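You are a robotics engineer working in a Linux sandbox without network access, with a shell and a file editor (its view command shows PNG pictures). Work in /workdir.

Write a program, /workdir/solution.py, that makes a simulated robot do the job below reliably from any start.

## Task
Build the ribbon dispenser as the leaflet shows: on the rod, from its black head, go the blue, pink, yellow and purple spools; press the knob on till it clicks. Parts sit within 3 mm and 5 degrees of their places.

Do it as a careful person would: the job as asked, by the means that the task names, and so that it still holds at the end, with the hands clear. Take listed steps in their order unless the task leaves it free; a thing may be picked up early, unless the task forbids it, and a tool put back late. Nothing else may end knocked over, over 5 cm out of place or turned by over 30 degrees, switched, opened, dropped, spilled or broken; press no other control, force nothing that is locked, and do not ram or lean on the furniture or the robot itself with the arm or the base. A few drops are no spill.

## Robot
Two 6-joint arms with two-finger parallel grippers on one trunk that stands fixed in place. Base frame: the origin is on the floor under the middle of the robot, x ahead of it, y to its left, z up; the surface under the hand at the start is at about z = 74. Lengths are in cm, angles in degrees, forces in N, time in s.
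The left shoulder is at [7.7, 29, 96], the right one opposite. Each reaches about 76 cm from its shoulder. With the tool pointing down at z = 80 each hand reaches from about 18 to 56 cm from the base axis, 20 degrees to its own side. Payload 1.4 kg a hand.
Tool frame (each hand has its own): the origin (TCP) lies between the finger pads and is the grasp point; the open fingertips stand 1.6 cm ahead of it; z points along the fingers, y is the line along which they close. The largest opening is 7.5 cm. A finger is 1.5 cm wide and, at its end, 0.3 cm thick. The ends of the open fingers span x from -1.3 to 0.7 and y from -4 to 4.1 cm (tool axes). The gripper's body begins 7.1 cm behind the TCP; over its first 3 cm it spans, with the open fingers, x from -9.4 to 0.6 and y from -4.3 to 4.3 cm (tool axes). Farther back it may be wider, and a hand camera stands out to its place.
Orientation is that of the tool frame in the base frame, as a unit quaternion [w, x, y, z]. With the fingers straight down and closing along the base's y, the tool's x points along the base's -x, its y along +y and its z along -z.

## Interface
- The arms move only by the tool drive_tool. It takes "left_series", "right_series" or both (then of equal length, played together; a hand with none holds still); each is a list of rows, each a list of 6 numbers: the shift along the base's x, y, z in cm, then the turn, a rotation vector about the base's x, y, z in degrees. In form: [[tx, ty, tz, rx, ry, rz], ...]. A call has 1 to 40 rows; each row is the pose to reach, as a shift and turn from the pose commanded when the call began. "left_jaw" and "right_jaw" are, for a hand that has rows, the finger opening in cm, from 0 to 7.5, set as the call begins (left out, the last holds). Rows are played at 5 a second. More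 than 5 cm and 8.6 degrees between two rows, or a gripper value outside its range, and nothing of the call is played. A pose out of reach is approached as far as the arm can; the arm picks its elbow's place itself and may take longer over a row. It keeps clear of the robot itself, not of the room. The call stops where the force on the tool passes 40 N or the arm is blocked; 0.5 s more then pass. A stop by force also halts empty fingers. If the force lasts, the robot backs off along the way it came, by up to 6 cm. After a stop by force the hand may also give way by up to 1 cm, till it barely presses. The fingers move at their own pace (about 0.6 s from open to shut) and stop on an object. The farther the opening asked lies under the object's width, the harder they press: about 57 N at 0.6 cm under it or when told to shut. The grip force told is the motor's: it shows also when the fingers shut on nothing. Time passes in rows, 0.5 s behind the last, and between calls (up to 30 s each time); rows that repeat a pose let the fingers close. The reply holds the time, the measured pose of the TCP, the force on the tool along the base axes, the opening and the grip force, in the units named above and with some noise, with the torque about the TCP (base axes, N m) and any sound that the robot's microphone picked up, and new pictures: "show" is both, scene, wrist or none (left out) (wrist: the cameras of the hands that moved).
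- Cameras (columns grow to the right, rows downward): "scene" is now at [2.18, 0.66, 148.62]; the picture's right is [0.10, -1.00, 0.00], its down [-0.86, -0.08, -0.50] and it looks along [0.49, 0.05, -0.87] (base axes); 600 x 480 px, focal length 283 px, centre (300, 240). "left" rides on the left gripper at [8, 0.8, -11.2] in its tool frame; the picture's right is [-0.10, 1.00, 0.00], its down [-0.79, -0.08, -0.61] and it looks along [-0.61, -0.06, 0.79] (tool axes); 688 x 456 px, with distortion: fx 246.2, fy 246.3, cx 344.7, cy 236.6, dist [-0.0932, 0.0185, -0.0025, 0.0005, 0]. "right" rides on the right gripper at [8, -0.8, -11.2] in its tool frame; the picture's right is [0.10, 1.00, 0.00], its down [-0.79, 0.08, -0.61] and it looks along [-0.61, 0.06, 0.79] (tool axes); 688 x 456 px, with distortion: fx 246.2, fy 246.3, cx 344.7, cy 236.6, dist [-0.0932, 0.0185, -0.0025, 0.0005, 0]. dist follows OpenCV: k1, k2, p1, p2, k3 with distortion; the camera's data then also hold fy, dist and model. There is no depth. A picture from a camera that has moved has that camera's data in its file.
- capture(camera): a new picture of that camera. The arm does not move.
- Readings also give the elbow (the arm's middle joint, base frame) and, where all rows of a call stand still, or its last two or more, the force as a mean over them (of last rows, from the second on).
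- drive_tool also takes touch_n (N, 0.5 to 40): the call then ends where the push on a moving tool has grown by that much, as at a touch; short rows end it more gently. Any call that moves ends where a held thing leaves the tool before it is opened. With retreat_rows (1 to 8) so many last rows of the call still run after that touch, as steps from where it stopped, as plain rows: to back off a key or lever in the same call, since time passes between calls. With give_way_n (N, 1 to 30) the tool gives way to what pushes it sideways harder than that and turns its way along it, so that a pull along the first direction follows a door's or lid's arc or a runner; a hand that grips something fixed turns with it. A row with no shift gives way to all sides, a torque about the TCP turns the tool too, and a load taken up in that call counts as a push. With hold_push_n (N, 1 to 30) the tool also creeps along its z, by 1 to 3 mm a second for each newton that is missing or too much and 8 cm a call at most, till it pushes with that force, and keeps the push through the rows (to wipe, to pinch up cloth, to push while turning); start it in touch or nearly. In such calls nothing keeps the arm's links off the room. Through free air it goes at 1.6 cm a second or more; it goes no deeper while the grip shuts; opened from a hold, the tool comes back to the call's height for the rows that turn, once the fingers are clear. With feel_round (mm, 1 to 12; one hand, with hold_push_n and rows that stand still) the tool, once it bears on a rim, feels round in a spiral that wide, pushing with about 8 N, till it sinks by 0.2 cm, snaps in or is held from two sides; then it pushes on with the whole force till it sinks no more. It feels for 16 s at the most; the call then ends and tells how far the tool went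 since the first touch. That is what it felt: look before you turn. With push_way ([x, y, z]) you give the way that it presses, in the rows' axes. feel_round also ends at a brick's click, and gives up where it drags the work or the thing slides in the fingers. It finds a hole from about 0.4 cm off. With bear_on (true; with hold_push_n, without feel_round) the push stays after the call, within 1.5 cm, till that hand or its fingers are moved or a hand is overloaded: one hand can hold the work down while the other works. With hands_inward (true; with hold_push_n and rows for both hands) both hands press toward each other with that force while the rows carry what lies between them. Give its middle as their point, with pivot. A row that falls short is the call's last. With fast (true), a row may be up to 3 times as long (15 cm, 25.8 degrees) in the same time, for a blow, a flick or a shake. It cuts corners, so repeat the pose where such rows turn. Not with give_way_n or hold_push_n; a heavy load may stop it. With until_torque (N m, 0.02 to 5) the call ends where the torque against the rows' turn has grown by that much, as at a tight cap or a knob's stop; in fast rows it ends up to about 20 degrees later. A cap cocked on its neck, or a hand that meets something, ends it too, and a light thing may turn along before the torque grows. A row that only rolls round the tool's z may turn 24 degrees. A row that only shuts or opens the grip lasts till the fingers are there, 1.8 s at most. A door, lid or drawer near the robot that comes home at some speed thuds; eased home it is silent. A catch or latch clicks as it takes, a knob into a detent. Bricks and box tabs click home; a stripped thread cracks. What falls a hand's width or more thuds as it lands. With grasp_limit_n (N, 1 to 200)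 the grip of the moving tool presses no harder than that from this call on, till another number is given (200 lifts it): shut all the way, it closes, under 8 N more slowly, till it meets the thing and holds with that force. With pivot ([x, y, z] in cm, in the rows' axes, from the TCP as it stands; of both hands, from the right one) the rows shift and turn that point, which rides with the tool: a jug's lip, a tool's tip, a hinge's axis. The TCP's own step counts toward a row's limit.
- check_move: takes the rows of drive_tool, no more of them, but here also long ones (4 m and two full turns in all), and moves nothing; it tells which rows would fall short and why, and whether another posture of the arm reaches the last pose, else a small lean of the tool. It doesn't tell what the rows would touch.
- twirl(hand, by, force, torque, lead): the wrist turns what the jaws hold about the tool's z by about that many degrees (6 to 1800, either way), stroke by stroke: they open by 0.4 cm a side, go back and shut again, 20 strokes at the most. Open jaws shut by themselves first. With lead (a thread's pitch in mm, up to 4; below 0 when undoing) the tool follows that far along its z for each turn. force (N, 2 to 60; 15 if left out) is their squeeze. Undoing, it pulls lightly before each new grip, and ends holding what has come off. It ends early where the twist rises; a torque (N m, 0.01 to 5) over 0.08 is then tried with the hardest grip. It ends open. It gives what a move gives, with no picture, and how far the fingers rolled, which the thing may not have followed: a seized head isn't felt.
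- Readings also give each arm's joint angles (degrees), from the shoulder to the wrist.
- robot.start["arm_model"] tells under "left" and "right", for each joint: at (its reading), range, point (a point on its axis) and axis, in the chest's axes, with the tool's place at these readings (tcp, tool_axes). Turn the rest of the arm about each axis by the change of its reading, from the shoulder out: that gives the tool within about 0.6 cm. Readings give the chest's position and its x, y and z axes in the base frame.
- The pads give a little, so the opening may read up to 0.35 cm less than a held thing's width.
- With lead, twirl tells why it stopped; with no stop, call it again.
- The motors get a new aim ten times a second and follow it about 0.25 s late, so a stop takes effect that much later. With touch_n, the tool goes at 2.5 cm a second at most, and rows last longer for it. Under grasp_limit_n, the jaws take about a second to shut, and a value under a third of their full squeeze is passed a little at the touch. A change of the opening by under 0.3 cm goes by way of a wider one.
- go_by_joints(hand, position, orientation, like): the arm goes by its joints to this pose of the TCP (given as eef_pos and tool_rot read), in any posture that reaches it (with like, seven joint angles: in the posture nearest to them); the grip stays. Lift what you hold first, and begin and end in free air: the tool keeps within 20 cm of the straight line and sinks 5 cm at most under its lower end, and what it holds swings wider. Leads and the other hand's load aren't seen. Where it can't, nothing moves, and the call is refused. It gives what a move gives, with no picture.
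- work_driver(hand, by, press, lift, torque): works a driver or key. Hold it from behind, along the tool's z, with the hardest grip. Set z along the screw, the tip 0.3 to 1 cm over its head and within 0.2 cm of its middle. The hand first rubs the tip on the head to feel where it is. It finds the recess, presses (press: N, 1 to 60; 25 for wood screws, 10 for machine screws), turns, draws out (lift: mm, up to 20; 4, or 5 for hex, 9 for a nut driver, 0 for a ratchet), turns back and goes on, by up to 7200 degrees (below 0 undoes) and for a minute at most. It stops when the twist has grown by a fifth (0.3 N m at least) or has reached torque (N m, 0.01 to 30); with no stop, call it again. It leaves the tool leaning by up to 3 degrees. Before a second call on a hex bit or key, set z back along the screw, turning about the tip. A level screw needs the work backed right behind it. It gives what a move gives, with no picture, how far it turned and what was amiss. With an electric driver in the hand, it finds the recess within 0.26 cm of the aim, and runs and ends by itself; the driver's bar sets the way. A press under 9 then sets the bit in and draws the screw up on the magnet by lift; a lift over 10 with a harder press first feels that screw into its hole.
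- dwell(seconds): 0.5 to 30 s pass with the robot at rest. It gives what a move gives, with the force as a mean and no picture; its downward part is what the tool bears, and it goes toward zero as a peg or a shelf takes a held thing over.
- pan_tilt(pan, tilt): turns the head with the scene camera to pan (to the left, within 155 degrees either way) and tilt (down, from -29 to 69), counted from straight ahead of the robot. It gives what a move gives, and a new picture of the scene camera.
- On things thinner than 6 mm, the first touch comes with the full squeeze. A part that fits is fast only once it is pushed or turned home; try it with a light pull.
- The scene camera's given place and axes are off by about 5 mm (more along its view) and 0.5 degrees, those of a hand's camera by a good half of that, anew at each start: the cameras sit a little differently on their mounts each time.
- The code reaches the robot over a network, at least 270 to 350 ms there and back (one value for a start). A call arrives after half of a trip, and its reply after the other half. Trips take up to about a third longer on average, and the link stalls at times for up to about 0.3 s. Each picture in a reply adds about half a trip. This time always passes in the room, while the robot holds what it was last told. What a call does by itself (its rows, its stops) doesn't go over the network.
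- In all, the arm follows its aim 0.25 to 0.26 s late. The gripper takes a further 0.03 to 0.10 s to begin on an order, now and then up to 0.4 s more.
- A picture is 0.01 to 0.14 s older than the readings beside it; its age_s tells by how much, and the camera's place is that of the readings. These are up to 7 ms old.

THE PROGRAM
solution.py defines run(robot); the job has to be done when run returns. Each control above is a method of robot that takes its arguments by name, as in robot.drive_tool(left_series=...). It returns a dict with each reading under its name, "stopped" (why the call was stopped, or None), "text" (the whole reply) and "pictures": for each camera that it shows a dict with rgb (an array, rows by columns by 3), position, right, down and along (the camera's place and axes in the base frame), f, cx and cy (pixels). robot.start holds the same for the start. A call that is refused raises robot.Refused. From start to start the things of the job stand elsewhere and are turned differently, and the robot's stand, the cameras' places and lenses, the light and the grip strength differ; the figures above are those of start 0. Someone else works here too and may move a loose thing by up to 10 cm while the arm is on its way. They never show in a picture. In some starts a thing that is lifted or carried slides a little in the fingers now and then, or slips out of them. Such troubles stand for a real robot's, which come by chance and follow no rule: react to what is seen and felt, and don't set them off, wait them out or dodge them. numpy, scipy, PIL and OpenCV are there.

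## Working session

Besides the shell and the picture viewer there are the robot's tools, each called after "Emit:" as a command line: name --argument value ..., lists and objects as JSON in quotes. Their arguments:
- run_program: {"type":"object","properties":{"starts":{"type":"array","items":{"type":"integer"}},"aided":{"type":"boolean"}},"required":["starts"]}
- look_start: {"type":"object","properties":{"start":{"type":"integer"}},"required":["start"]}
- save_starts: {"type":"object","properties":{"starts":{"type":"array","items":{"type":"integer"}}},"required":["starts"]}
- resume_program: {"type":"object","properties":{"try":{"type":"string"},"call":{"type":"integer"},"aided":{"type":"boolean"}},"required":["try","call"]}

Start 0 reads:
time: 0.0
left_eef_pos: [30.68, 13.14, 99.77]
left_tool_rot: [0.0, 0.003, 1.0, -0.003]
left_ft_force: [-0.4, -0.2, 0.2]
left_torque: [0.0, 0.0, -0.02]
left_width: 7.51
left_gripper_force: 0.0
left_joint angles: [30.0, 14.1, 0.0, 84.7, 81.1, 89.7, 29.6]
left_elbow: [13.29, 25.8, 121.58]
right_eef_pos: [36.94, -20.96, 96.99]
right_tool_rot: [0.001, -0.002, 1.0, 0.003]
right_ft_force: [-0.8, 0.2, 0.1]
right_torque: [-0.02, -0.02, -0.01]
right_width: 7.51
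right_gripper_force: 0.0
right_joint angles: [14.2, 20.4, 0.0, 82.8, 76.7, 89.7, 14.0]
right_elbow: [16.79, -27.31, 120.7]
chest position: [-0.02, -0.0, 96.0]
chest axes: [[1.0, -0.0004, 0.0], [0.0004, 1.0, 0.0], [0.0, 0.0, 1.0]]
head pan, tilt: [5.6, 60.2]
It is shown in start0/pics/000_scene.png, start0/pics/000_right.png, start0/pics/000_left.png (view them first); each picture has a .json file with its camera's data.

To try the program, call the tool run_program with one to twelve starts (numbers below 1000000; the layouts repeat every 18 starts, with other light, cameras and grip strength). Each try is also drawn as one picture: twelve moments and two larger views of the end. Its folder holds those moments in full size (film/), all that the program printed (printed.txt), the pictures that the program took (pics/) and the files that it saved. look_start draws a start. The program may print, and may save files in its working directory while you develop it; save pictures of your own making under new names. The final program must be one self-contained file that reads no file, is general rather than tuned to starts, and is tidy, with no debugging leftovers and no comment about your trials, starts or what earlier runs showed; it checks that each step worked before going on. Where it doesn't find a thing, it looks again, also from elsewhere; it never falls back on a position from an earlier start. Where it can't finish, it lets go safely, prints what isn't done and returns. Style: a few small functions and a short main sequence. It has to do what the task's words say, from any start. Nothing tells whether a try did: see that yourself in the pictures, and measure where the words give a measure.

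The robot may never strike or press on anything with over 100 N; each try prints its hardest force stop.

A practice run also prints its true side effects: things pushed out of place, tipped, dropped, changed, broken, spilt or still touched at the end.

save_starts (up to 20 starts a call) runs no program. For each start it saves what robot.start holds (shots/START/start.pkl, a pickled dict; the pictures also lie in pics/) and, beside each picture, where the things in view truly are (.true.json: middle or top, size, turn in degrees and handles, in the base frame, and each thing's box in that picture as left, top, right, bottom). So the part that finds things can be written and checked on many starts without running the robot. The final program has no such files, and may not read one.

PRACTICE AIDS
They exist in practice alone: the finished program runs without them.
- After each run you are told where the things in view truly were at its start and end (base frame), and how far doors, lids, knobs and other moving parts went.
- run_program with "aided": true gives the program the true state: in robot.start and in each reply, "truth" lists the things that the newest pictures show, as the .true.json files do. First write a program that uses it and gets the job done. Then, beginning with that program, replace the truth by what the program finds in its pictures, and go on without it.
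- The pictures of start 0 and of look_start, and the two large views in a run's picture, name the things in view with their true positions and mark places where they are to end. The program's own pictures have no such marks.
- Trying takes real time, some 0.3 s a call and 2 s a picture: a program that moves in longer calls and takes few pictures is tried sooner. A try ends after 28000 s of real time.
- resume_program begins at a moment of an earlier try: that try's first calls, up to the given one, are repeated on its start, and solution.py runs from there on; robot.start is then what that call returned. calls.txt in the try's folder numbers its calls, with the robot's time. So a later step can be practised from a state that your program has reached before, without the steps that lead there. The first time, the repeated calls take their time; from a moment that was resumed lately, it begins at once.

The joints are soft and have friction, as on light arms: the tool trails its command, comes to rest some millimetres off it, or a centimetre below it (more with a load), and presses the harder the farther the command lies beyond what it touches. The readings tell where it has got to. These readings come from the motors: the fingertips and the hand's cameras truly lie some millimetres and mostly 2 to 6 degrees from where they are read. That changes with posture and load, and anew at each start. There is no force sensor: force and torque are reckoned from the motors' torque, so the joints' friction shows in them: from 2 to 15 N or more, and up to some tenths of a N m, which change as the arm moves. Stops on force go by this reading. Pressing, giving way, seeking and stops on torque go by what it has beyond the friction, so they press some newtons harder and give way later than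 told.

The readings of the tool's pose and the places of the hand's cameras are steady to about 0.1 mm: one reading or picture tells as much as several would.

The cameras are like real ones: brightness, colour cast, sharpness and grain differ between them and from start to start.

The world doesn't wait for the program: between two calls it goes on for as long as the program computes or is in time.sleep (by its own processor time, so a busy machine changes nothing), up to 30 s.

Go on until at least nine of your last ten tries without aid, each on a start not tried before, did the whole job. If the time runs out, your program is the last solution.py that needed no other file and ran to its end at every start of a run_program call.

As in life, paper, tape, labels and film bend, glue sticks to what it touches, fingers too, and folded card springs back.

```bash
cd /workdir; ls -laR . | head -50; cat start0/pics/*.json; nproc; free -g
```

```text
.:
total 16
drwxr-xr-x  4 agent agent 4096 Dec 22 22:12 .
drwxr-xr-x 22 root  root  4096 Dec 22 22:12 ..
drwxr-xr-x  2 agent agent 4096 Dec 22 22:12 pics
drwxr-xr-x  3 agent agent 4096 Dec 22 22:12 start0

./pics:
total 8
drwxr-xr-x 2 agent agent 4096 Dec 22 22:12 .
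drwxr-xr-x 4 agent agent 4096 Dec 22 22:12 ..

./start0:
total 12
drwxr-xr-x 3 agent agent 4096 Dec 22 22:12 .
drwxr-xr-x 4 agent agent 4096 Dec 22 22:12 ..
drwxr-xr-x 2 agent agent 4096 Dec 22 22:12 pics

./start0/pics:
total 1328
drwxr-xr-x 2 agent agent   4096 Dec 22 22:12 .
drwxr-xr-x 3 agent agent   4096 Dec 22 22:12 ..
-rw-r--r-- 1 agent agent    274 Jan  1  1970 000_left.json
-rw-r--r-- 1 agent agent 484552 Jan  1  1970 000_left.png
-rw-r--r-- 1 agent agent    275 Jan  1  1970 000_right.json
-rw-r--r-- 1 agent agent 478427 Jan  1  1970 000_right.png
-rw-r--r-- 1 agent agent    193 Jan  1  1970 000_scene.json
-rw-r--r-- 1 agent agent 368711 Jan  1  1970 000_scene.png
{"position": [22.8, 13.94, 110.9], "right": [0.1061, 0.9944, -0.005], "down": [0.7864, -0.0809, 0.6124], "along": [0.6086, -0.0689, -0.7906], "f": 246.2, "cx": 344.7, "cy": 236.6, "fy": 246.3, "dist": [-0.0932, 0.0185, -0.0025, 0.0005, 0], "model": "radial", "age_s": 0.037}{"position": [28.97, -21.85, 108.06], "right": [-0.0994, 0.995, 0.0069], "down": [0.7854, 0.0743, 0.6145], "along": [0.6109, 0.0666, -0.7888], "f": 246.2, "cx": 344.7, "cy": 236.6, "fy": 246.3, "dist": [-0.0932, 0.0185, -0.0025, 0.0005, 0], "model": "radial", "age_s": 0.029}{"position": [2.18, 0.66, 148.62], "right": [0.0967, -0.9953, 0.0], "down": [-0.8638, -0.0839, -0.4968], "along": [0.4944, 0.048, -0.8679], "f": 282.6, "cx": 300.0, "cy": 240.0, "age_s": 0.023}2
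               total        used        free      shared  buff/cache   available
Mem:               3           0           3           0           0           3
Swap:              0           0           0
```

View /workdir/start0/pics/000_scene.png

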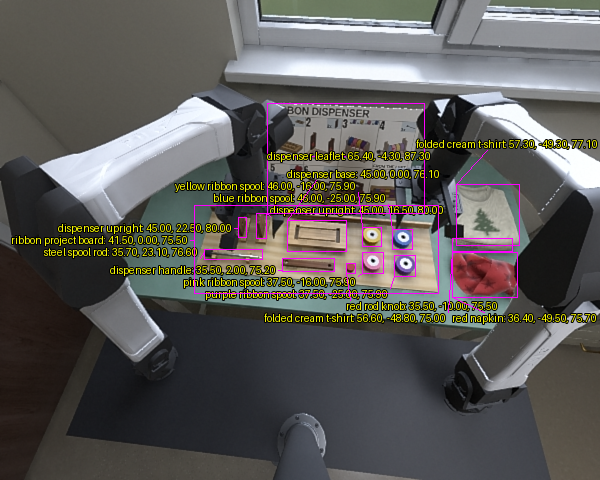

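View /workdir/start0/pics/000_right.png

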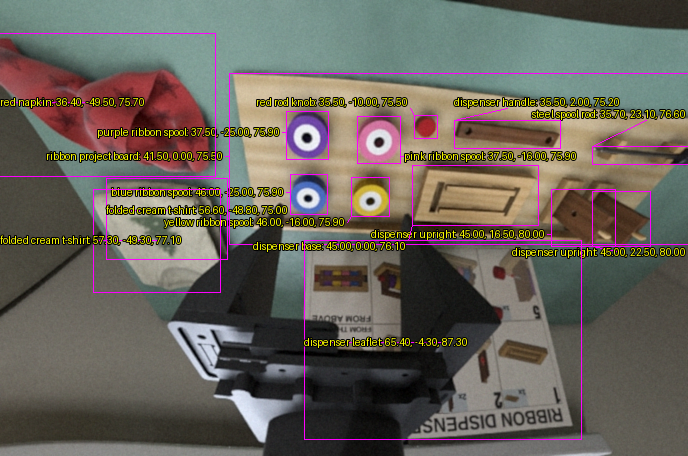

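View /workdir/start0/pics/000_left.png

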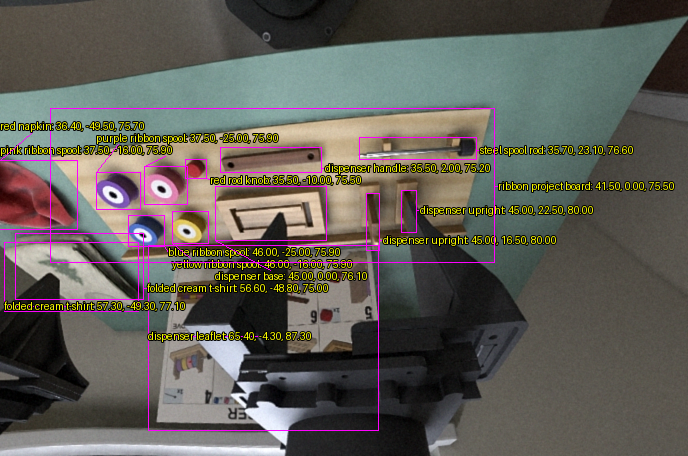

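Emit:
save_starts --starts '[0,1,2,3,4,5,6,7,8,9,10,11,12,13,14,15,16,17]'

```text
shots/0: start.pkl, pics/000_scene.true.json, pics/000_right.true.json, pics/000_left.true.json
shots/1: start.pkl, pics/000_scene.true.json, pics/000_right.true.json, pics/000_left.true.json
shots/2: start.pkl, pics/000_scene.true.json, pics/000_right.true.json, pics/000_left.true.json
shots/3: start.pkl, pics/000_scene.true.json, pics/000_right.true.json, pics/000_left.true.json
shots/4: start.pkl, pics/000_scene.true.json, pics/000_right.true.json, pics/000_left.true.json
shots/5: start.pkl, pics/000_scene.true.json, pics/000_right.true.json, pics/000_left.true.json
shots/6: start.pkl, pics/000_scene.true.json, pics/000_right.true.json, pics/000_left.true.json
shots/7: start.pkl, pics/000_scene.true.json, pics/000_right.true.json, pics/000_left.true.json
shots/8: start.pkl, pics/000_scene.true.json, pics/000_right.true.json, pics/000_left.true.json
shots/9: start.pkl, pics/000_scene.true.json, pics/000_right.true.json, pics/000_left.true.json
shots/10: start.pkl, pics/000_scene.true.json, pics/000_right.true.json, pics/000_left.true.json
shots/11: start.pkl, pics/000_scene.true.json, pics/000_right.true.json, pics/000_left.true.json
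shots/12: start.pkl, pics/000_scene.true.json, pics/000_right.true.json, pics/000_left.true.json
shots/13: start.pkl, pics/000_scene.true.json, pics/000_right.true.json, pics/000_left.true.json
shots/14: start.pkl, pics/000_scene.true.json, pics/000_right.true.json, pics/000_left.true.json
shots/15: start.pkl, pics/000_scene.true.json, pics/000_right.true.json, pics/000_left.true.json
shots/16: start.pkl, pics/000_scene.true.json, pics/000_right.true.json, pics/000_left.true.json
shots/17: start.pkl, pics/000_scene.true.json, pics/000_right.true.json, pics/000_left.true.json
```

```bash
cd /workdir; ls -R shots | head -40; cat shots/0/pics/*scene*.true.json; python3 -c "
import pickle
d=pickle.load(open('shots/0/start.pkl','rb'))
for k,v in d.items():
    if k!='pictures': print(k,':',v)
print({k:list(v.keys()) for k,v in d['pictures'].items()})
"; python3 -V; pip list 2>/dev/null
```

```text
shots:
0
1
10
11
12
13
14
15
16
17
2
3
4
5
6
7
8
9

shots/0:
pics
start.pkl

shots/0/pics:
000_left.json
000_left.png
000_left.true.json
000_right.json
000_right.png
000_right.true.json
000_scene.json
000_scene.png
000_scene.true.json

shots/1:
pics
start.pkl

shots/1/pics:
{"time_s": 0.0, "things": [{"name": "dispenser upright", "centre": [45.0, 16.5, 80.0], "size": [1.0, 5.0, 10.4], "yaw": -90.0, "tilt": 0, "foot_top_z": [74.8, 85.2], "box": [256, 213, 266, 238]}, {"name": "dispenser upright", "centre": [45.0, 22.5, 80.0], "size": [1.0, 5.0, 10.4], "yaw": -90.0, "tilt": 0, "foot_top_z": [74.8, 85.2], "box": [238, 217, 246, 237]}, {"name": "blue ribbon spool", "centre": [46.0, -25.0, 75.9], "size": [5.2, 5.2, 2.6], "yaw": -90.0, "tilt": 0, "foot_top_z": [74.6, 77.2], "box": [392, 229, 412, 249]}, {"name": "pink ribbon spool", "centre": [37.5, -16.0, 75.9], "size": [5.2, 5.2, 2.6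], "yaw": -90.0, "tilt": 0, "foot_top_z": [74.6, 77.2], "box": [362, 252, 383, 273]}, {"name": "yellow ribbon spool", "centre": [46.0, -16.0, 75.9], "size": [5.2, 5.2, 2.6], "yaw": -90.0, "tilt": 0, "foot_top_z": [74.6, 77.2], "box": [362, 227, 381, 246]}, {"name": "purple ribbon spool", "centre": [37.5, -25.0, 75.9], "size": [5.2, 5.2, 2.6], "yaw": -90.0, "tilt": 0, "foot_top_z": [74.6, 77.2], "box": [394, 255, 415, 276]}, {"name": "steel spool rod", "centre": [35.7, 23.1, 76.6], "size": [2.4, 2.4, 16.3], "yaw": 0.0, "tilt": 90, "foot_top_z": [75.2, 78.0], "box": [204, 249, 262, 259]}, {"name": "dispenser handle", "centre": [35.5, 2.0, 75.2], "size": [14.8, 2.0, 1.2], "yaw": -90.0, "tilt": 0, "foot_top_z": [74.6, 75.8], "box": [282, 258, 334, 271]}, {"name": "red rod knob", "centre": [35.5, -10.0, 75.5], "size": [2.4, 2.4, 1.8], "yaw": -90.0, "tilt": 0, "foot_top_z": [74.6, 76.4], "box": [346, 263, 355, 273]}, {"name": "ribbon project board", "centre": [41.5, 0.0, 75.5], "size": [68.0, 21.0, 3.0], "yaw": -90.0, "tilt": 0, "foot_top_z": [74.0, 77.0], "box": [194, 205, 438, 293]}, {"name": "dispenser base", "centre": [45.0, 0.0, 76.1], "size": [17.0, 8.4, 3.0], "yaw": -90.0, "tilt": 0, "foot_top_z": [74.6, 77.6], "box": [287, 220, 346, 251]}, {"name": "dispenser leaflet", "centre": [65.4, -4.3, 87.3], "size": [42.0, 19.3, 26.5], "yaw": -89.0, "tilt": 0, "foot_top_z": [74.0, 100.5], "box": [267, 103, 424, 213]}, {"name": "red napkin", "centre": [36.4, -49.5, 75.7], "corners": [[31.3, -63.5, 74.2], [42.9, -39.8, 74.5], [34.8, -39.2, 74.3], [29.1, -61.3, 74.6]], "top_z": 79.2, "own_corners": [[42.9, -39.8, 74.5], [38.7, -46.4, 74.0], [28.7, -59.0, 74.1], [40.9, -48.3, 77.8]], "lies_open": 0.28, "box": [452, 252, 517, 297]}, {"name": "folded cream t-shirt", "centre": [57.3, -49.3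, 77.1], "size": [18.9, 22.9, 2.1], "yaw": -89.0, "tilt": 0, "foot_top_z": [76.1, 78.2], "box": [456, 184, 519, 245]}, {"name": "folded cream t-shirt", "centre": [56.6, -48.8, 75.0], "size": [18.9, 22.9, 2.1], "yaw": -91.0, "tilt": 0, "foot_top_z": [74.0, 76.1], "box": [452, 238, 512, 251]}]}stopped : None
text : time: 0.0
left_eef_pos: [30.68, 13.14, 99.77]
left_tool_rot: [0.0, 0.003, 1.0, -0.003]
left_ft_force: [-0.4, -0.2, 0.2]
left_torque: [0.0, 0.0, -0.02]
left_width: 7.51
left_gripper_force: 0.0
left_joint angles: [30.0, 14.1, 0.0, 84.7, 81.1, 89.7, 29.6]
left_elbow: [13.29, 25.8, 121.58]
right_eef_pos: [36.94, -20.96, 96.99]
right_tool_rot: [0.001, -0.002, 1.0, 0.003]
right_ft_force: [-0.8, 0.2, 0.1]
right_torque: [-0.02, -0.02, -0.01]
right_width: 7.51
right_gripper_force: 0.0
right_joint angles: [14.2, 20.4, 0.0, 82.8, 76.7, 89.7, 14.0]
right_elbow: [16.79, -27.31, 120.7]
chest position: [-0.02, -0.0, 96.0]
chest axes: [[1.0, -0.0004, 0.0], [0.0004, 1.0, 0.0], [0.0, 0.0, 1.0]]
head pan, tilt: [5.6, 60.2]
time : 0.0
left_eef_pos : [30.68, 13.14, 99.77]
left_tool_rot : [0.0, 0.003, 1.0, -0.003]
left_ft_force : [-0.4, -0.2, 0.2]
left_torque : [0.0, 0.0, -0.02]
left_width : 7.51
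left_gripper_force : 0.0
left_joint angles : [30.0, 14.1, 0.0, 84.7, 81.1, 89.7, 29.6]
left_elbow : [13.29, 25.8, 121.58]
right_eef_pos : [36.94, -20.96, 96.99]
right_tool_rot : [0.001, -0.002, 1.0, 0.003]
right_ft_force : [-0.8, 0.2, 0.1]
right_torque : [-0.02, -0.02, -0.01]
right_width : 7.51
right_gripper_force : 0.0
right_joint angles : [14.2, 20.4, 0.0, 82.8, 76.7, 89.7, 14.0]
right_elbow : [16.79, -27.31, 120.7]
chest position : [-0.02, -0.0, 96.0]
chest axes : [[1.0, -0.0004, 0.0], [0.0004, 1.0, 0.0], [0.0, 0.0, 1.0]]
head pan, tilt : [5.6, 60.2]
arm_model : {'left': {'at': [30.01, 14.08, 0.0, 84.68, 81.08, 89.71, 29.61], 'range': [[-148.0, 173.0], [-88.0, 118.0], [0.0, 0.0], [2.0, 175.0], [-88.0, 88.0], [2.0, 178.0], [-118.0, 118.0]], 'point': [[6.0, 30.0, -4.09], [7.73, 29.0, 0.0], [7.73, 29.0, 0.0], [13.29, 25.79, 25.61], [35.05, 13.22, 27.81], [38.49, 11.24, 20.42], [35.07, 13.19, 16.88]], 'axis': [[0.0, 0.0, -1.0], [0.5001, 0.866, 0.0], [0.0, 0.0, 0.0], [0.5001, 0.866, 0.0], [0.5001, 0.866, 0.0], [0.866, -0.5001, 0.0028], [0.0001, 0.0057, 1.0]], 'slides': [False, False, False, False, False, False, False], 'tcp': [30.67, 13.15, 3.78], 'tool_axes': [[-1.0, 0.0068, 0.0001], [0.0068, 1.0, -0.0057], [-0.0001, -0.0057, -1.0]]}, 'right': {'at': [14.23, 20.39, 0.0, 82.75, 76.65, 89.67, 14.02], 'range': [[-148.0, 173.0], [-88.0, 118.0], [0.0, 0.0], [2.0, 175.0], [-88.0, 88.0], [2.0, 178.0], [-118.0, 118.0]], 'point': [[6.0, -30.0, -4.09], [7.94, -29.51, 0.0], [7.94, -29.51, 0.0], [16.85, -27.24, 24.75], [41.3, -21.04, 25.02], [45.16, -20.07, 17.64], [41.33, -21.02, 14.09]], 'axis': [[0.0, 0.0, 1.0], [-0.2459, 0.9693, 0.0], [0.0, 0.0, 0.0], [-0.2459, 0.9693, 0.0], [-0.2459, 0.9693, 0.0], [-0.9693, -0.2459, -0.0037], [0.0022, 0.0065, -1.0]], 'slides': [False, False, False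, False, False, False, False], 'tcp': [36.96, -20.95, 0.98], 'tool_axes': [[-1.0, -0.0037, -0.0022], [-0.0037, 1.0, 0.0065], [0.0022, 0.0065, -1.0]]}}
{'scene': ['position', 'right', 'down', 'along', 'f', 'cx', 'cy', 'age_s', 'rgb'], 'right': ['position', 'right', 'down', 'along', 'f', 'cx', 'cy', 'fy', 'dist', 'model', 'age_s', 'rgb'], 'left': ['position', 'right', 'down', 'along', 'f', 'cx', 'cy', 'fy', 'dist', 'model', 'age_s', 'rgb']}
Python 3.13.15
```

```bash
cd /workdir; python3 -c "
import json,pickle
for s in range(18):
    d=pickle.load(open(f'shots/{s}/start.pkl','rb'))
    print('---',s,d['chest position'],d['left_eef_pos'],d['right_eef_pos'],d['head pan, tilt'],d['pictures']['scene']['position'],d['pictures']['scene']['f'],d['pictures']['scene']['rgb'].shape,d['pictures']['left']['f'],d['pictures']['left']['rgb'].shape)
    T={}
    for c in ['scene','left','right']:
        for t in json.load(open(f'shots/{s}/pics/000_{c}.true.json'))['things']:
            T[(t['name'],tuple(t.get('centre',[])))]=t
    for t in T.values(): print('  ',t['name'],t.get('centre'),t.get('size'),t.get('yaw'),t.get('tilt'))
" > truth_all.txt; head -100 truth_all.txt; grep -e --- truth_all.txt
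python3 -c "
from PIL import Image
W=Image.new('RGB',(1800,1440))
for s in range(9):
    W.paste(Image.open(f'shots/{s}/pics/000_scene.png'),((s%3)*600,(s//3)*480))
W.save('m0.png')
for s in range(9):
    W.paste(Image.open(f'shots/{s+9}/pics/000_scene.png'),((s%3)*600,(s//3)*480))
W.save('m1.png')
"; python3 -c "
import numpy,scipy,cv2,PIL;print(numpy.__version__,scipy.__version__,cv2.__version__,PIL.__version__)
import matplotlib"; which gcc g++ cc
```

```text
--- 0 [-0.02, -0.0, 96.0] [30.68, 13.14, 99.77] [36.94, -20.96, 96.99] [5.6, 60.2] [  2.18   0.66 148.62] 282.6 (480, 600, 3) 246.2 (456, 688, 3)
   dispenser upright [45.0, 16.5, 80.0] [1.0, 5.0, 10.4] -90.0 0
   dispenser upright [45.0, 22.5, 80.0] [1.0, 5.0, 10.4] -90.0 0
   blue ribbon spool [46.0, -25.0, 75.9] [5.2, 5.2, 2.6] -90.0 0
   pink ribbon spool [37.5, -16.0, 75.9] [5.2, 5.2, 2.6] -90.0 0
   yellow ribbon spool [46.0, -16.0, 75.9] [5.2, 5.2, 2.6] -90.0 0
   purple ribbon spool [37.5, -25.0, 75.9] [5.2, 5.2, 2.6] -90.0 0
   steel spool rod [35.7, 23.1, 76.6] [2.4, 2.4, 16.3] 0.0 90
   dispenser handle [35.5, 2.0, 75.2] [14.8, 2.0, 1.2] -90.0 0
   red rod knob [35.5, -10.0, 75.5] [2.4, 2.4, 1.8] -90.0 0
   ribbon project board [41.5, 0.0, 75.5] [68.0, 21.0, 3.0] -90.0 0
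   dispenser base [45.0, 0.0, 76.1] [17.0, 8.4, 3.0] -90.0 0
   dispenser leaflet [65.4, -4.3, 87.3] [42.0, 19.3, 26.5] -89.0 0
   red napkin [36.4, -49.5, 75.7] None None None
   folded cream t-shirt [57.3, -49.3, 77.1] [18.9, 22.9, 2.1] -89.0 0
   folded cream t-shirt [56.6, -48.8, 75.0] [18.9, 22.9, 2.1] -91.0 0
--- 1 [-0.01, -0.01, 96.01] [29.12, 41.67, 96.79] [34.79, -24.73, 96.97] [-9.4, 62.0] [  1.91  -1.07 148.41] 230.5 (480, 600, 3) 246.2 (456, 688, 3)
   dispenser upright [55.0, 6.5, 80.0] [1.0, 5.0, 10.4] -90.0 0
   dispenser upright [55.0, 12.5, 80.0] [1.0, 5.0, 10.4] -90.0 0
   blue ribbon spool [56.0, -35.0, 75.9] [5.2, 5.2, 2.6] -90.0 0
   pink ribbon spool [47.5, -26.0, 75.9] [5.2, 5.2, 2.6] -90.0 0
   yellow ribbon spool [56.0, -26.0, 75.9] [5.2, 5.2, 2.6] -90.0 0
   purple ribbon spool [47.5, -35.0, 75.9] [5.2, 5.2, 2.6] -90.0 0
   steel spool rod [45.7, 13.1, 76.6] [2.4, 2.4, 16.3] 0.0 90
   dispenser handle [45.5, -8.0, 75.2] [14.8, 2.0, 1.2] -90.0 0
   red rod knob [45.5, -20.0, 75.5] [2.4, 2.4, 1.8] -90.0 0
   dispenser base [55.0, -10.0, 76.1] [17.0, 8.4, 3.0] -90.0 0
   ribbon project board [51.5, -10.0, 75.5] [68.0, 21.0, 3.0] -90.0 0
   red napkin [46.4, -59.5, 75.7] None None None
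   dispenser leaflet [74.7, -13.8, 87.3] [42.0, 19.3, 26.5] -93.0 0
--- 2 [-0.01, 0.02, 95.99] [29.41, 41.14, 100.24] [31.78, -23.23, 101.13] [-17.4, 54.9] [  2.49  -2.22 149.29] 268.2 (480, 600, 3) 246.2 (456, 688, 3)
   dispenser upright [50.0, 6.5, 80.0] [1.0, 5.0, 10.4] -90.0 0
   dispenser upright [50.0, 12.5, 80.0] [1.0, 5.0, 10.4] -90.0 0
   blue ribbon spool [51.0, -35.0, 75.9] [5.2, 5.2, 2.6] -90.0 0
   pink ribbon spool [42.5, -26.0, 75.9] [5.2, 5.2, 2.6] -90.0 0
   yellow ribbon spool [51.0, -26.0, 75.9] [5.2, 5.2, 2.6] -90.0 0
   purple ribbon spool [42.5, -35.0, 75.9] [5.2, 5.2, 2.6] -90.0 0
   steel spool rod [40.7, 13.1, 76.6] [2.4, 2.4, 16.3] 0.0 90
   dispenser handle [40.5, -8.0, 75.2] [14.8, 2.0, 1.2] -90.0 0
   red rod knob [40.5, -20.0, 75.5] [2.4, 2.4, 1.8] -90.0 0
   dispenser base [50.0, -10.0, 76.1] [17.0, 8.4, 3.0] -90.0 0
   ribbon project board [46.5, -10.0, 75.5] [68.0, 21.0, 3.0] -90.0 0
--- 3 [-0.01, -0.0, 96.01] [34.2, 19.68, 96.98] [26.53, -45.76, 96.87] [3.4, 60.5] [  2.16   0.41 148.59] 236.0 (480, 600, 3) 246.2 (456, 688, 3)
   dispenser upright [50.0, 16.5, 80.0] [1.0, 5.0, 10.4] -90.0 0
   dispenser upright [50.0, 22.5, 80.0] [1.0, 5.0, 10.4] -90.0 0
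   blue ribbon spool [51.0, -25.0, 75.9] [5.2, 5.2, 2.6] -90.0 0
   pink ribbon spool [42.5, -16.0, 75.9] [5.2, 5.2, 2.6] -90.0 0
   yellow ribbon spool [51.0, -16.0, 75.9] [5.2, 5.2, 2.6] -90.0 0
   purple ribbon spool [42.5, -25.0, 75.9] [5.2, 5.2, 2.6] -90.0 0
   steel spool rod [40.7, 23.1, 76.6] [2.4, 2.4, 16.3] 0.0 90
   dispenser handle [40.5, 2.0, 75.2] [14.8, 2.0, 1.2] -90.0 0
   red rod knob [31.1, 5.0, 74.9] [2.4, 2.4, 1.8] 178.0 0
   red napkin [41.4, -49.5, 75.7] None None None
   ribbon project board [46.5, 0.0, 75.5] [68.0, 21.0, 3.0] -90.0 0
   dispenser base [50.0, 0.0, 76.1] [17.0, 8.4, 3.0] -90.0 0
   folded cream t-shirt [62.3, -49.3, 77.1] [18.9, 22.9, 2.1] -89.0 0
   folded cream t-shirt [61.6, -48.8, 75.0] [18.9, 22.9, 2.1] -91.0 0
--- 4 [-0.01, 0.03, 96.0] [30.79, 12.72, 96.96] [27.3, -44.22, 96.88] [3.6, 52.5] [  3.06   0.48 149.6 ] 260.3 (480, 600, 3) 246.2 (456, 688, 3)
   dispenser upright [45.0, 21.5, 80.0] [1.0, 5.0, 10.4] -90.0 0
   dispenser upright [45.0, 27.5, 80.0] [1.0, 5.0, 10.4] -90.0 0
   blue ribbon spool [46.0, -20.0, 75.9] [5.2, 5.2, 2.6] -90.0 0
   pink ribbon spool [37.5, -11.0, 75.9] [5.2, 5.2, 2.6] -90.0 0
   yellow ribbon spool [46.0, -11.0, 75.9] [5.2, 5.2, 2.6] -90.0 0
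   purple ribbon spool [37.5, -20.0, 75.9] [5.2, 5.2, 2.6] -90.0 0
   steel spool rod [35.7, 28.2, 76.6] [2.4, 2.4, 16.3] 0.0 90
   dispenser handle [35.5, 7.0, 75.2] [14.8, 2.0, 1.2] -90.0 0
   red rod knob [35.5, -5.0, 75.5] [2.4, 2.4, 1.8] -90.0 0
   red napkin [36.4, -44.5, 75.7] None None None
   ribbon project board [41.5, 5.0, 75.5] [68.0, 21.0, 3.0] -90.0 0
   dispenser base [45.0, 5.0, 76.1] [17.0, 8.4, 3.0] -90.0 0
   folded cream t-shirt [57.3, -44.3, 77.1] [18.9, 22.9, 2.1] -89.0 0
   folded cream t-shirt [56.7, -43.7, 75.0] [18.9, 22.9, 2.1] -91.0 0
   dispenser leaflet [67.1, 4.0, 87.3] [42.0, 19.3, 26.5] -93.0 0
--- 5 [0.0, 0.02, 96.0] [24.9, 47.55, 96.83] [27.1, -44.69, 102.63] [0.7, 56.8] [2.6100e+00 8.0000e-02 1.4904e+02] 291.1 (480, 600, 3) 246.2 (456, 688, 3)
   dispenser upright [55.0, 21.5, 80.0] [1.0, 5.0, 10.4] -90.0 0
   dispenser upright [55.0, 27.5, 80.0] [1.0, 5.0, 10.4] -90.0 0
   blue ribbon spool [56.0, -20.0, 75.9] [5.2, 5.2, 2.6] -90.0 0
   pink ribbon spool [47.5, -11.0, 75.9] [5.2, 5.2, 2.6] -90.0 0
   yellow ribbon spool [56.0, -11.0, 75.9] [5.2, 5.2, 2.6] -90.0 0
   purple ribbon spool [47.5, -20.0, 75.9] [5.2, 5.2, 2.6] -90.0 0
   steel spool rod [45.7, 28.1, 76.6] [2.4, 2.4, 16.3] 0.0 90
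   dispenser handle [45.5, 7.0, 75.2] [14.8, 2.0, 1.2] -90.0 0
   red rod knob [45.5, -5.0, 75.5] [2.4, 2.4, 1.8] -90.0 0
   red napkin [46.4, -44.5, 75.7] None None None
--- 6 [-0.01, -0.01, 95.99] [34.19, 19.72, 96.96] [25.93, -8.57, 102.22] [9.8, 62.7] [  1.81   1.11 148.33] 231.7 (480, 600, 3) 246.2 (456, 688, 3)
   dispenser upright [40.0, 21.5, 80.0] [1.0, 5.0, 10.4] -90.0 0
   dispenser upright [40.0, 27.5, 80.0] [1.0, 5.0, 10.4] -90.0 0
   blue ribbon spool [41.0, -20.0, 75.9] [5.2, 5.2, 2.6] -90.0 0
   pink ribbon spool [32.5, -11.0, 75.9] [5.2, 5.2, 2.6] -90.0 0
   yellow ribbon spool [41.0, -11.0, 75.9] [5.2, 5.2, 2.6] -90.0 0
   purple ribbon spool [32.5, -20.0, 75.9] [5.2, 5.2, 2.6] -90.0 0
   steel spool rod [30.7, 28.1, 76.6] [2.4, 2.4, 16.3] 0.0 90
   dispenser handle [30.5, 7.0, 75.2] [14.8, 2.0, 1.2] -90.0 0
   red rod knob [30.5, -5.0, 75.5] [2.4, 2.4, 1.8] -90.0 0
   ribbon project board [36.5, 5.0, 75.5] [68.0, 21.0, 3.0] -90.0 0
   dispenser base [40.0, 5.0, 76.1] [17.0, 8.4, 3.0] -90.0 0
   dispenser leaflet [59.9, 4.7, 87.3] [42.0, 19.3, 26.5] -93.0 0
   red napkin [31.4, -44.5, 75.7] None None None
--- 7 [-0.0, -0.01, 95.99] [32.61, 22.38, 96.95] [28.78, -42.47, 97.03] [22.1, 56.8] [  2.08   2.71 149.04] 300.2 (480, 600, 3) 246.2 (456, 688, 3)
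   dispenser upright [50.0, 26.5, 80.0] [1.0, 5.0, 10.4] -90.0 0
--- 0 [-0.02, -0.0, 96.0] [30.68, 13.14, 99.77] [36.94, -20.96, 96.99] [5.6, 60.2] [  2.18   0.66 148.62] 282.6 (480, 600, 3) 246.2 (456, 688, 3)
--- 1 [-0.01, -0.01, 96.01] [29.12, 41.67, 96.79] [34.79, -24.73, 96.97] [-9.4, 62.0] [  1.91  -1.07 148.41] 230.5 (480, 600, 3) 246.2 (456, 688, 3)
--- 2 [-0.01, 0.02, 95.99] [29.41, 41.14, 100.24] [31.78, -23.23, 101.13] [-17.4, 54.9] [  2.49  -2.22 149.29] 268.2 (480, 600, 3) 246.2 (456, 688, 3)
--- 3 [-0.01, -0.0, 96.01] [34.2, 19.68, 96.98] [26.53, -45.76, 96.87] [3.4, 60.5] [  2.16   0.41 148.59] 236.0 (480, 600, 3) 246.2 (456, 688, 3)
--- 4 [-0.01, 0.03, 96.0] [30.79, 12.72, 96.96] [27.3, -44.22, 96.88] [3.6, 52.5] [  3.06   0.48 149.6 ] 260.3 (480, 600, 3) 246.2 (456, 688, 3)
--- 5 [0.0, 0.02, 96.0] [24.9, 47.55, 96.83] [27.1, -44.69, 102.63] [0.7, 56.8] [2.6100e+00 8.0000e-02 1.4904e+02] 291.1 (480, 600, 3) 246.2 (456, 688, 3)
--- 6 [-0.01, -0.01, 95.99] [34.19, 19.72, 96.96] [25.93, -8.57, 102.22] [9.8, 62.7] [  1.81   1.11 148.33] 231.7 (480, 600, 3) 246.2 (456, 688, 3)
--- 7 [-0.0, -0.01, 95.99] [32.61, 22.38, 96.95] [28.78, -42.47, 97.03] [22.1, 56.8] [  2.08   2.71 149.04] 300.2 (480, 600, 3) 246.2 (456, 688, 3)
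--- 8 [0.01, -0.01, 95.99] [31.79, 10.21, 96.98] [28.56, -17.18, 101.82] [-4.0, 61.5] [  2.04  -0.47 148.47] 267.2 (480, 600, 3) 246.2 (456, 688, 3)
--- 9 [0.01, -0.01, 96.01] [30.84, 12.72, 96.97] [27.19, -44.47, 101.43] [3.4, 62.3] [  1.95   0.39 148.39] 230.5 (480, 600, 3) 246.2 (456, 688, 3)
--- 10 [0.0, -0.02, 96.0] [32.15, 22.85, 96.97] [27.21, -3.32, 99.77] [20.1, 62.6] [  1.53   2.25 148.34] 234.6 (480, 600, 3) 246.2 (456, 688, 3)
--- 11 [0.01, 0.02, 96.0] [22.83, 49.77, 96.93] [28.46, -42.2, 99.87] [5.9, 63.4] [  1.85   0.67 148.14] 251.9 (480, 600, 3) 246.2 (456, 688, 3)
--- 12 [0.0, 0.0, 96.0] [30.84, 12.71, 101.04] [25.69, -46.86, 99.46] [-0.8, 55.7] [ 2.7400e+00 -1.1000e-01  1.4918e+02] 264.3 (480, 600, 3) 246.2 (456, 688, 3)
--- 13 [0.01, 0.01, 96.0] [31.0, 24.68, 96.94] [27.13, -2.91, 97.0] [14.4, 64.0] [  1.55   1.58 148.19] 261.0 (480, 600, 3) 246.2 (456, 688, 3)
--- 14 [-0.0, 0.01, 96.01] [24.95, 47.59, 96.87] [27.25, -44.9, 99.04] [-3.0, 46.0] [  3.69  -0.43 150.51] 299.7 (480, 600, 3) 246.2 (456, 688, 3)
--- 15 [0.01, -0.0, 96.0] [30.82, 12.89, 96.96] [27.09, -44.56, 98.81] [0.4, 57.4] [2.5500e+00 5.0000e-02 1.4897e+02] 230.3 (480, 600, 3) 246.2 (456, 688, 3)
--- 16 [0.01, 0.01, 95.99] [33.64, 20.76, 96.93] [27.45, -44.78, 96.86] [6.2, 56.8] [  2.57   0.79 149.04] 273.1 (480, 600, 3) 246.2 (456, 688, 3)
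--- 17 [-0.01, 0.01, 96.01] [34.36, 19.35, 96.97] [31.97, -9.48, 96.98] [17.3, 50.8] [  2.89   2.33 149.84] 260.6 (480, 600, 3) 246.2 (456, 688, 3)
2.3.5 1.16.1 4.12.0 12.3.0Traceback (most recent call last):
  File "<string>", line 3, in <module>
    import matplotlib
ModuleNotFoundError: No module named 'matplotlib'
which: no gcc in (/usr/local/sbin:/usr/local/bin:/usr/sbin:/usr/bin:/sbin:/bin)
which: no g++ in (/usr/local/sbin:/usr/local/bin:/usr/sbin:/usr/bin:/sbin:/bin)
which: no cc in (/usr/local/sbin:/usr/local/bin:/usr/sbin:/usr/bin:/sbin:/bin)
```

View /workdir/m0.png

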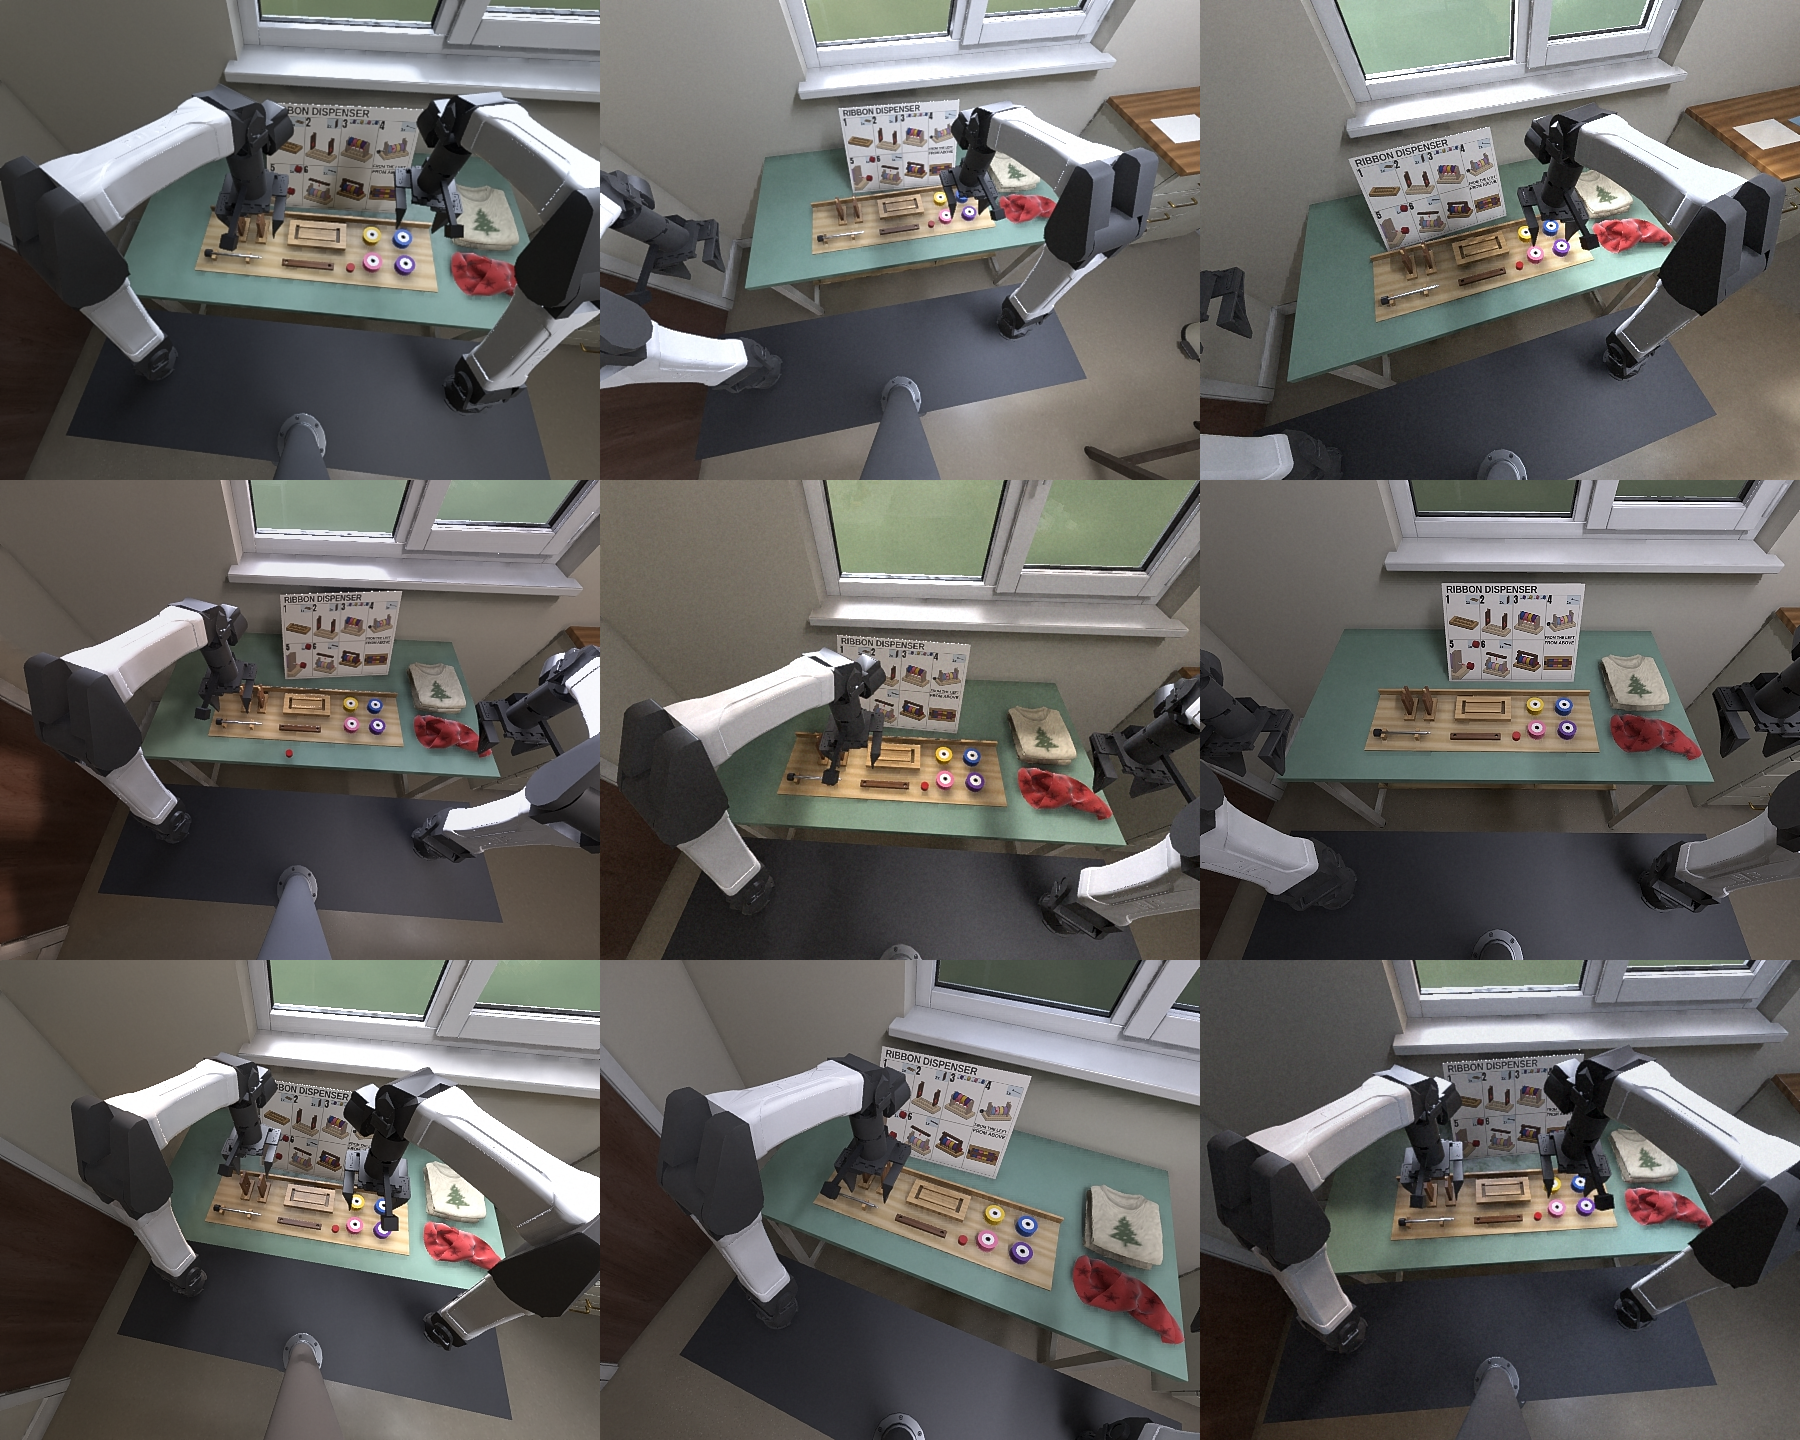

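```bash
cd /workdir; python3 -c "
import json,pickle,numpy as np
for s in range(18):
    T={}
    for c in ['scene','left','right']:
        for t in json.load(open(f'shots/{s}/pics/000_{c}.true.json'))['things']:
            T[(t['name'],tuple(t.get('centre',[])))]=t
    b=[t for t in T.values() if 'board' in t['name']][0]
    print(s,b['centre'],b['yaw'],end=' | ')
    for t in sorted(T.values(),key=lambda t:t['name']):
        if 'shirt' in t['name'] or 'napk' in t['name'] or 'board' in t['name']: continue
        print(t['name'].replace('dispenser ','')[:4],np.round(np.array(t['centre'])-b['centre'],1)[:2].tolist(),int(t.get('yaw')),end=' ')
    print()
"
```

```text
0 [41.5, 0.0, 75.5] -90.0 | blue [4.5, -25.0] -90 base [3.5, 0.0] -90 hand [-6.0, 2.0] -90 leaf [23.9, -4.3] -89 upri [3.5, 16.5] -90 upri [3.5, 22.5] -90 pink [-4.0, -16.0] -90 purp [-4.0, -25.0] -90 red  [-6.0, -10.0] -90 stee [-5.8, 23.1] 0 yell [4.5, -16.0] -90 
1 [51.5, -10.0, 75.5] -90.0 | blue [4.5, -25.0] -90 base [3.5, 0.0] -90 hand [-6.0, 2.0] -90 leaf [23.2, -3.8] -93 upri [3.5, 16.5] -90 upri [3.5, 22.5] -90 pink [-4.0, -16.0] -90 purp [-4.0, -25.0] -90 red  [-6.0, -10.0] -90 stee [-5.8, 23.1] 0 yell [4.5, -16.0] -90 
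2 [46.5, -10.0, 75.5] -90.0 | blue [4.5, -25.0] -90 base [3.5, 0.0] -90 hand [-6.0, 2.0] -90 upri [3.5, 16.5] -90 upri [3.5, 22.5] -90 pink [-4.0, -16.0] -90 purp [-4.0, -25.0] -90 red  [-6.0, -10.0] -90 stee [-5.8, 23.1] 0 yell [4.5, -16.0] -90 
3 [46.5, 0.0, 75.5] -90.0 | blue [4.5, -25.0] -90 base [3.5, 0.0] -90 hand [-6.0, 2.0] -90 upri [3.5, 16.5] -90 upri [3.5, 22.5] -90 pink [-4.0, -16.0] -90 purp [-4.0, -25.0] -90 red  [-15.4, 5.0] 178 stee [-5.8, 23.1] 0 yell [4.5, -16.0] -90 
4 [41.5, 5.0, 75.5] -90.0 | blue [4.5, -25.0] -90 base [3.5, 0.0] -90 hand [-6.0, 2.0] -90 leaf [25.6, -1.0] -93 upri [3.5, 16.5] -90 upri [3.5, 22.5] -90 pink [-4.0, -16.0] -90 purp [-4.0, -25.0] -90 red  [-6.0, -10.0] -90 stee [-5.8, 23.2] 0 yell [4.5, -16.0] -90 Traceback (most recent call last):
  File "<string>", line 8, in <module>
    b=[t for t in T.values() if 'board' in t['name']][0]
      ~~~~~~~~~~~~~~~~~~~~~~~~~~~~~~~~~~~~~~~~~~~~~~~^^^
IndexError: list index out of range
```

Emit:
look_start --start 5

```text
time: 0.0
left_eef_pos: [24.9, 47.55, 96.83]
left_tool_rot: [-0.001, -0.002, 1.0, 0.003]
left_ft_force: [0.3, 0.3, 0.8]
left_torque: [0.0, -0.01, -0.03]
left_width: 7.49
left_gripper_force: 0.1
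left_joint angles: [-36.9, 4.2, 0.0, 102.9, 72.8, 90.4, -36.6]
left_elbow: [9.21, 32.43, 122.31]
right_eef_pos: [27.1, -44.69, 102.63]
right_tool_rot: [-0.001, 0.003, 1.0, -0.005]
right_ft_force: [-0.3, -0.2, 0.3]
right_torque: [-0.01, -0.01, -0.01]
right_width: 7.49
right_gripper_force: 0.0
right_joint angles: [-29.6, 5.5, 0.0, 88.3, 86.0, 90.6, -29.4]
right_elbow: [9.9, -32.21, 122.32]
chest position: [0.0, 0.02, 96.0]
chest axes: [[1.0, -0.0004, 0.0], [0.0004, 1.0, 0.0], [0.0, 0.0, 1.0]]
head pan, tilt: [0.7, 56.8]
pictures: runs/002_start5/pics/000_scene.png, runs/002_start5/pics/000_right.png, runs/002_start5/pics/000_left.png
```

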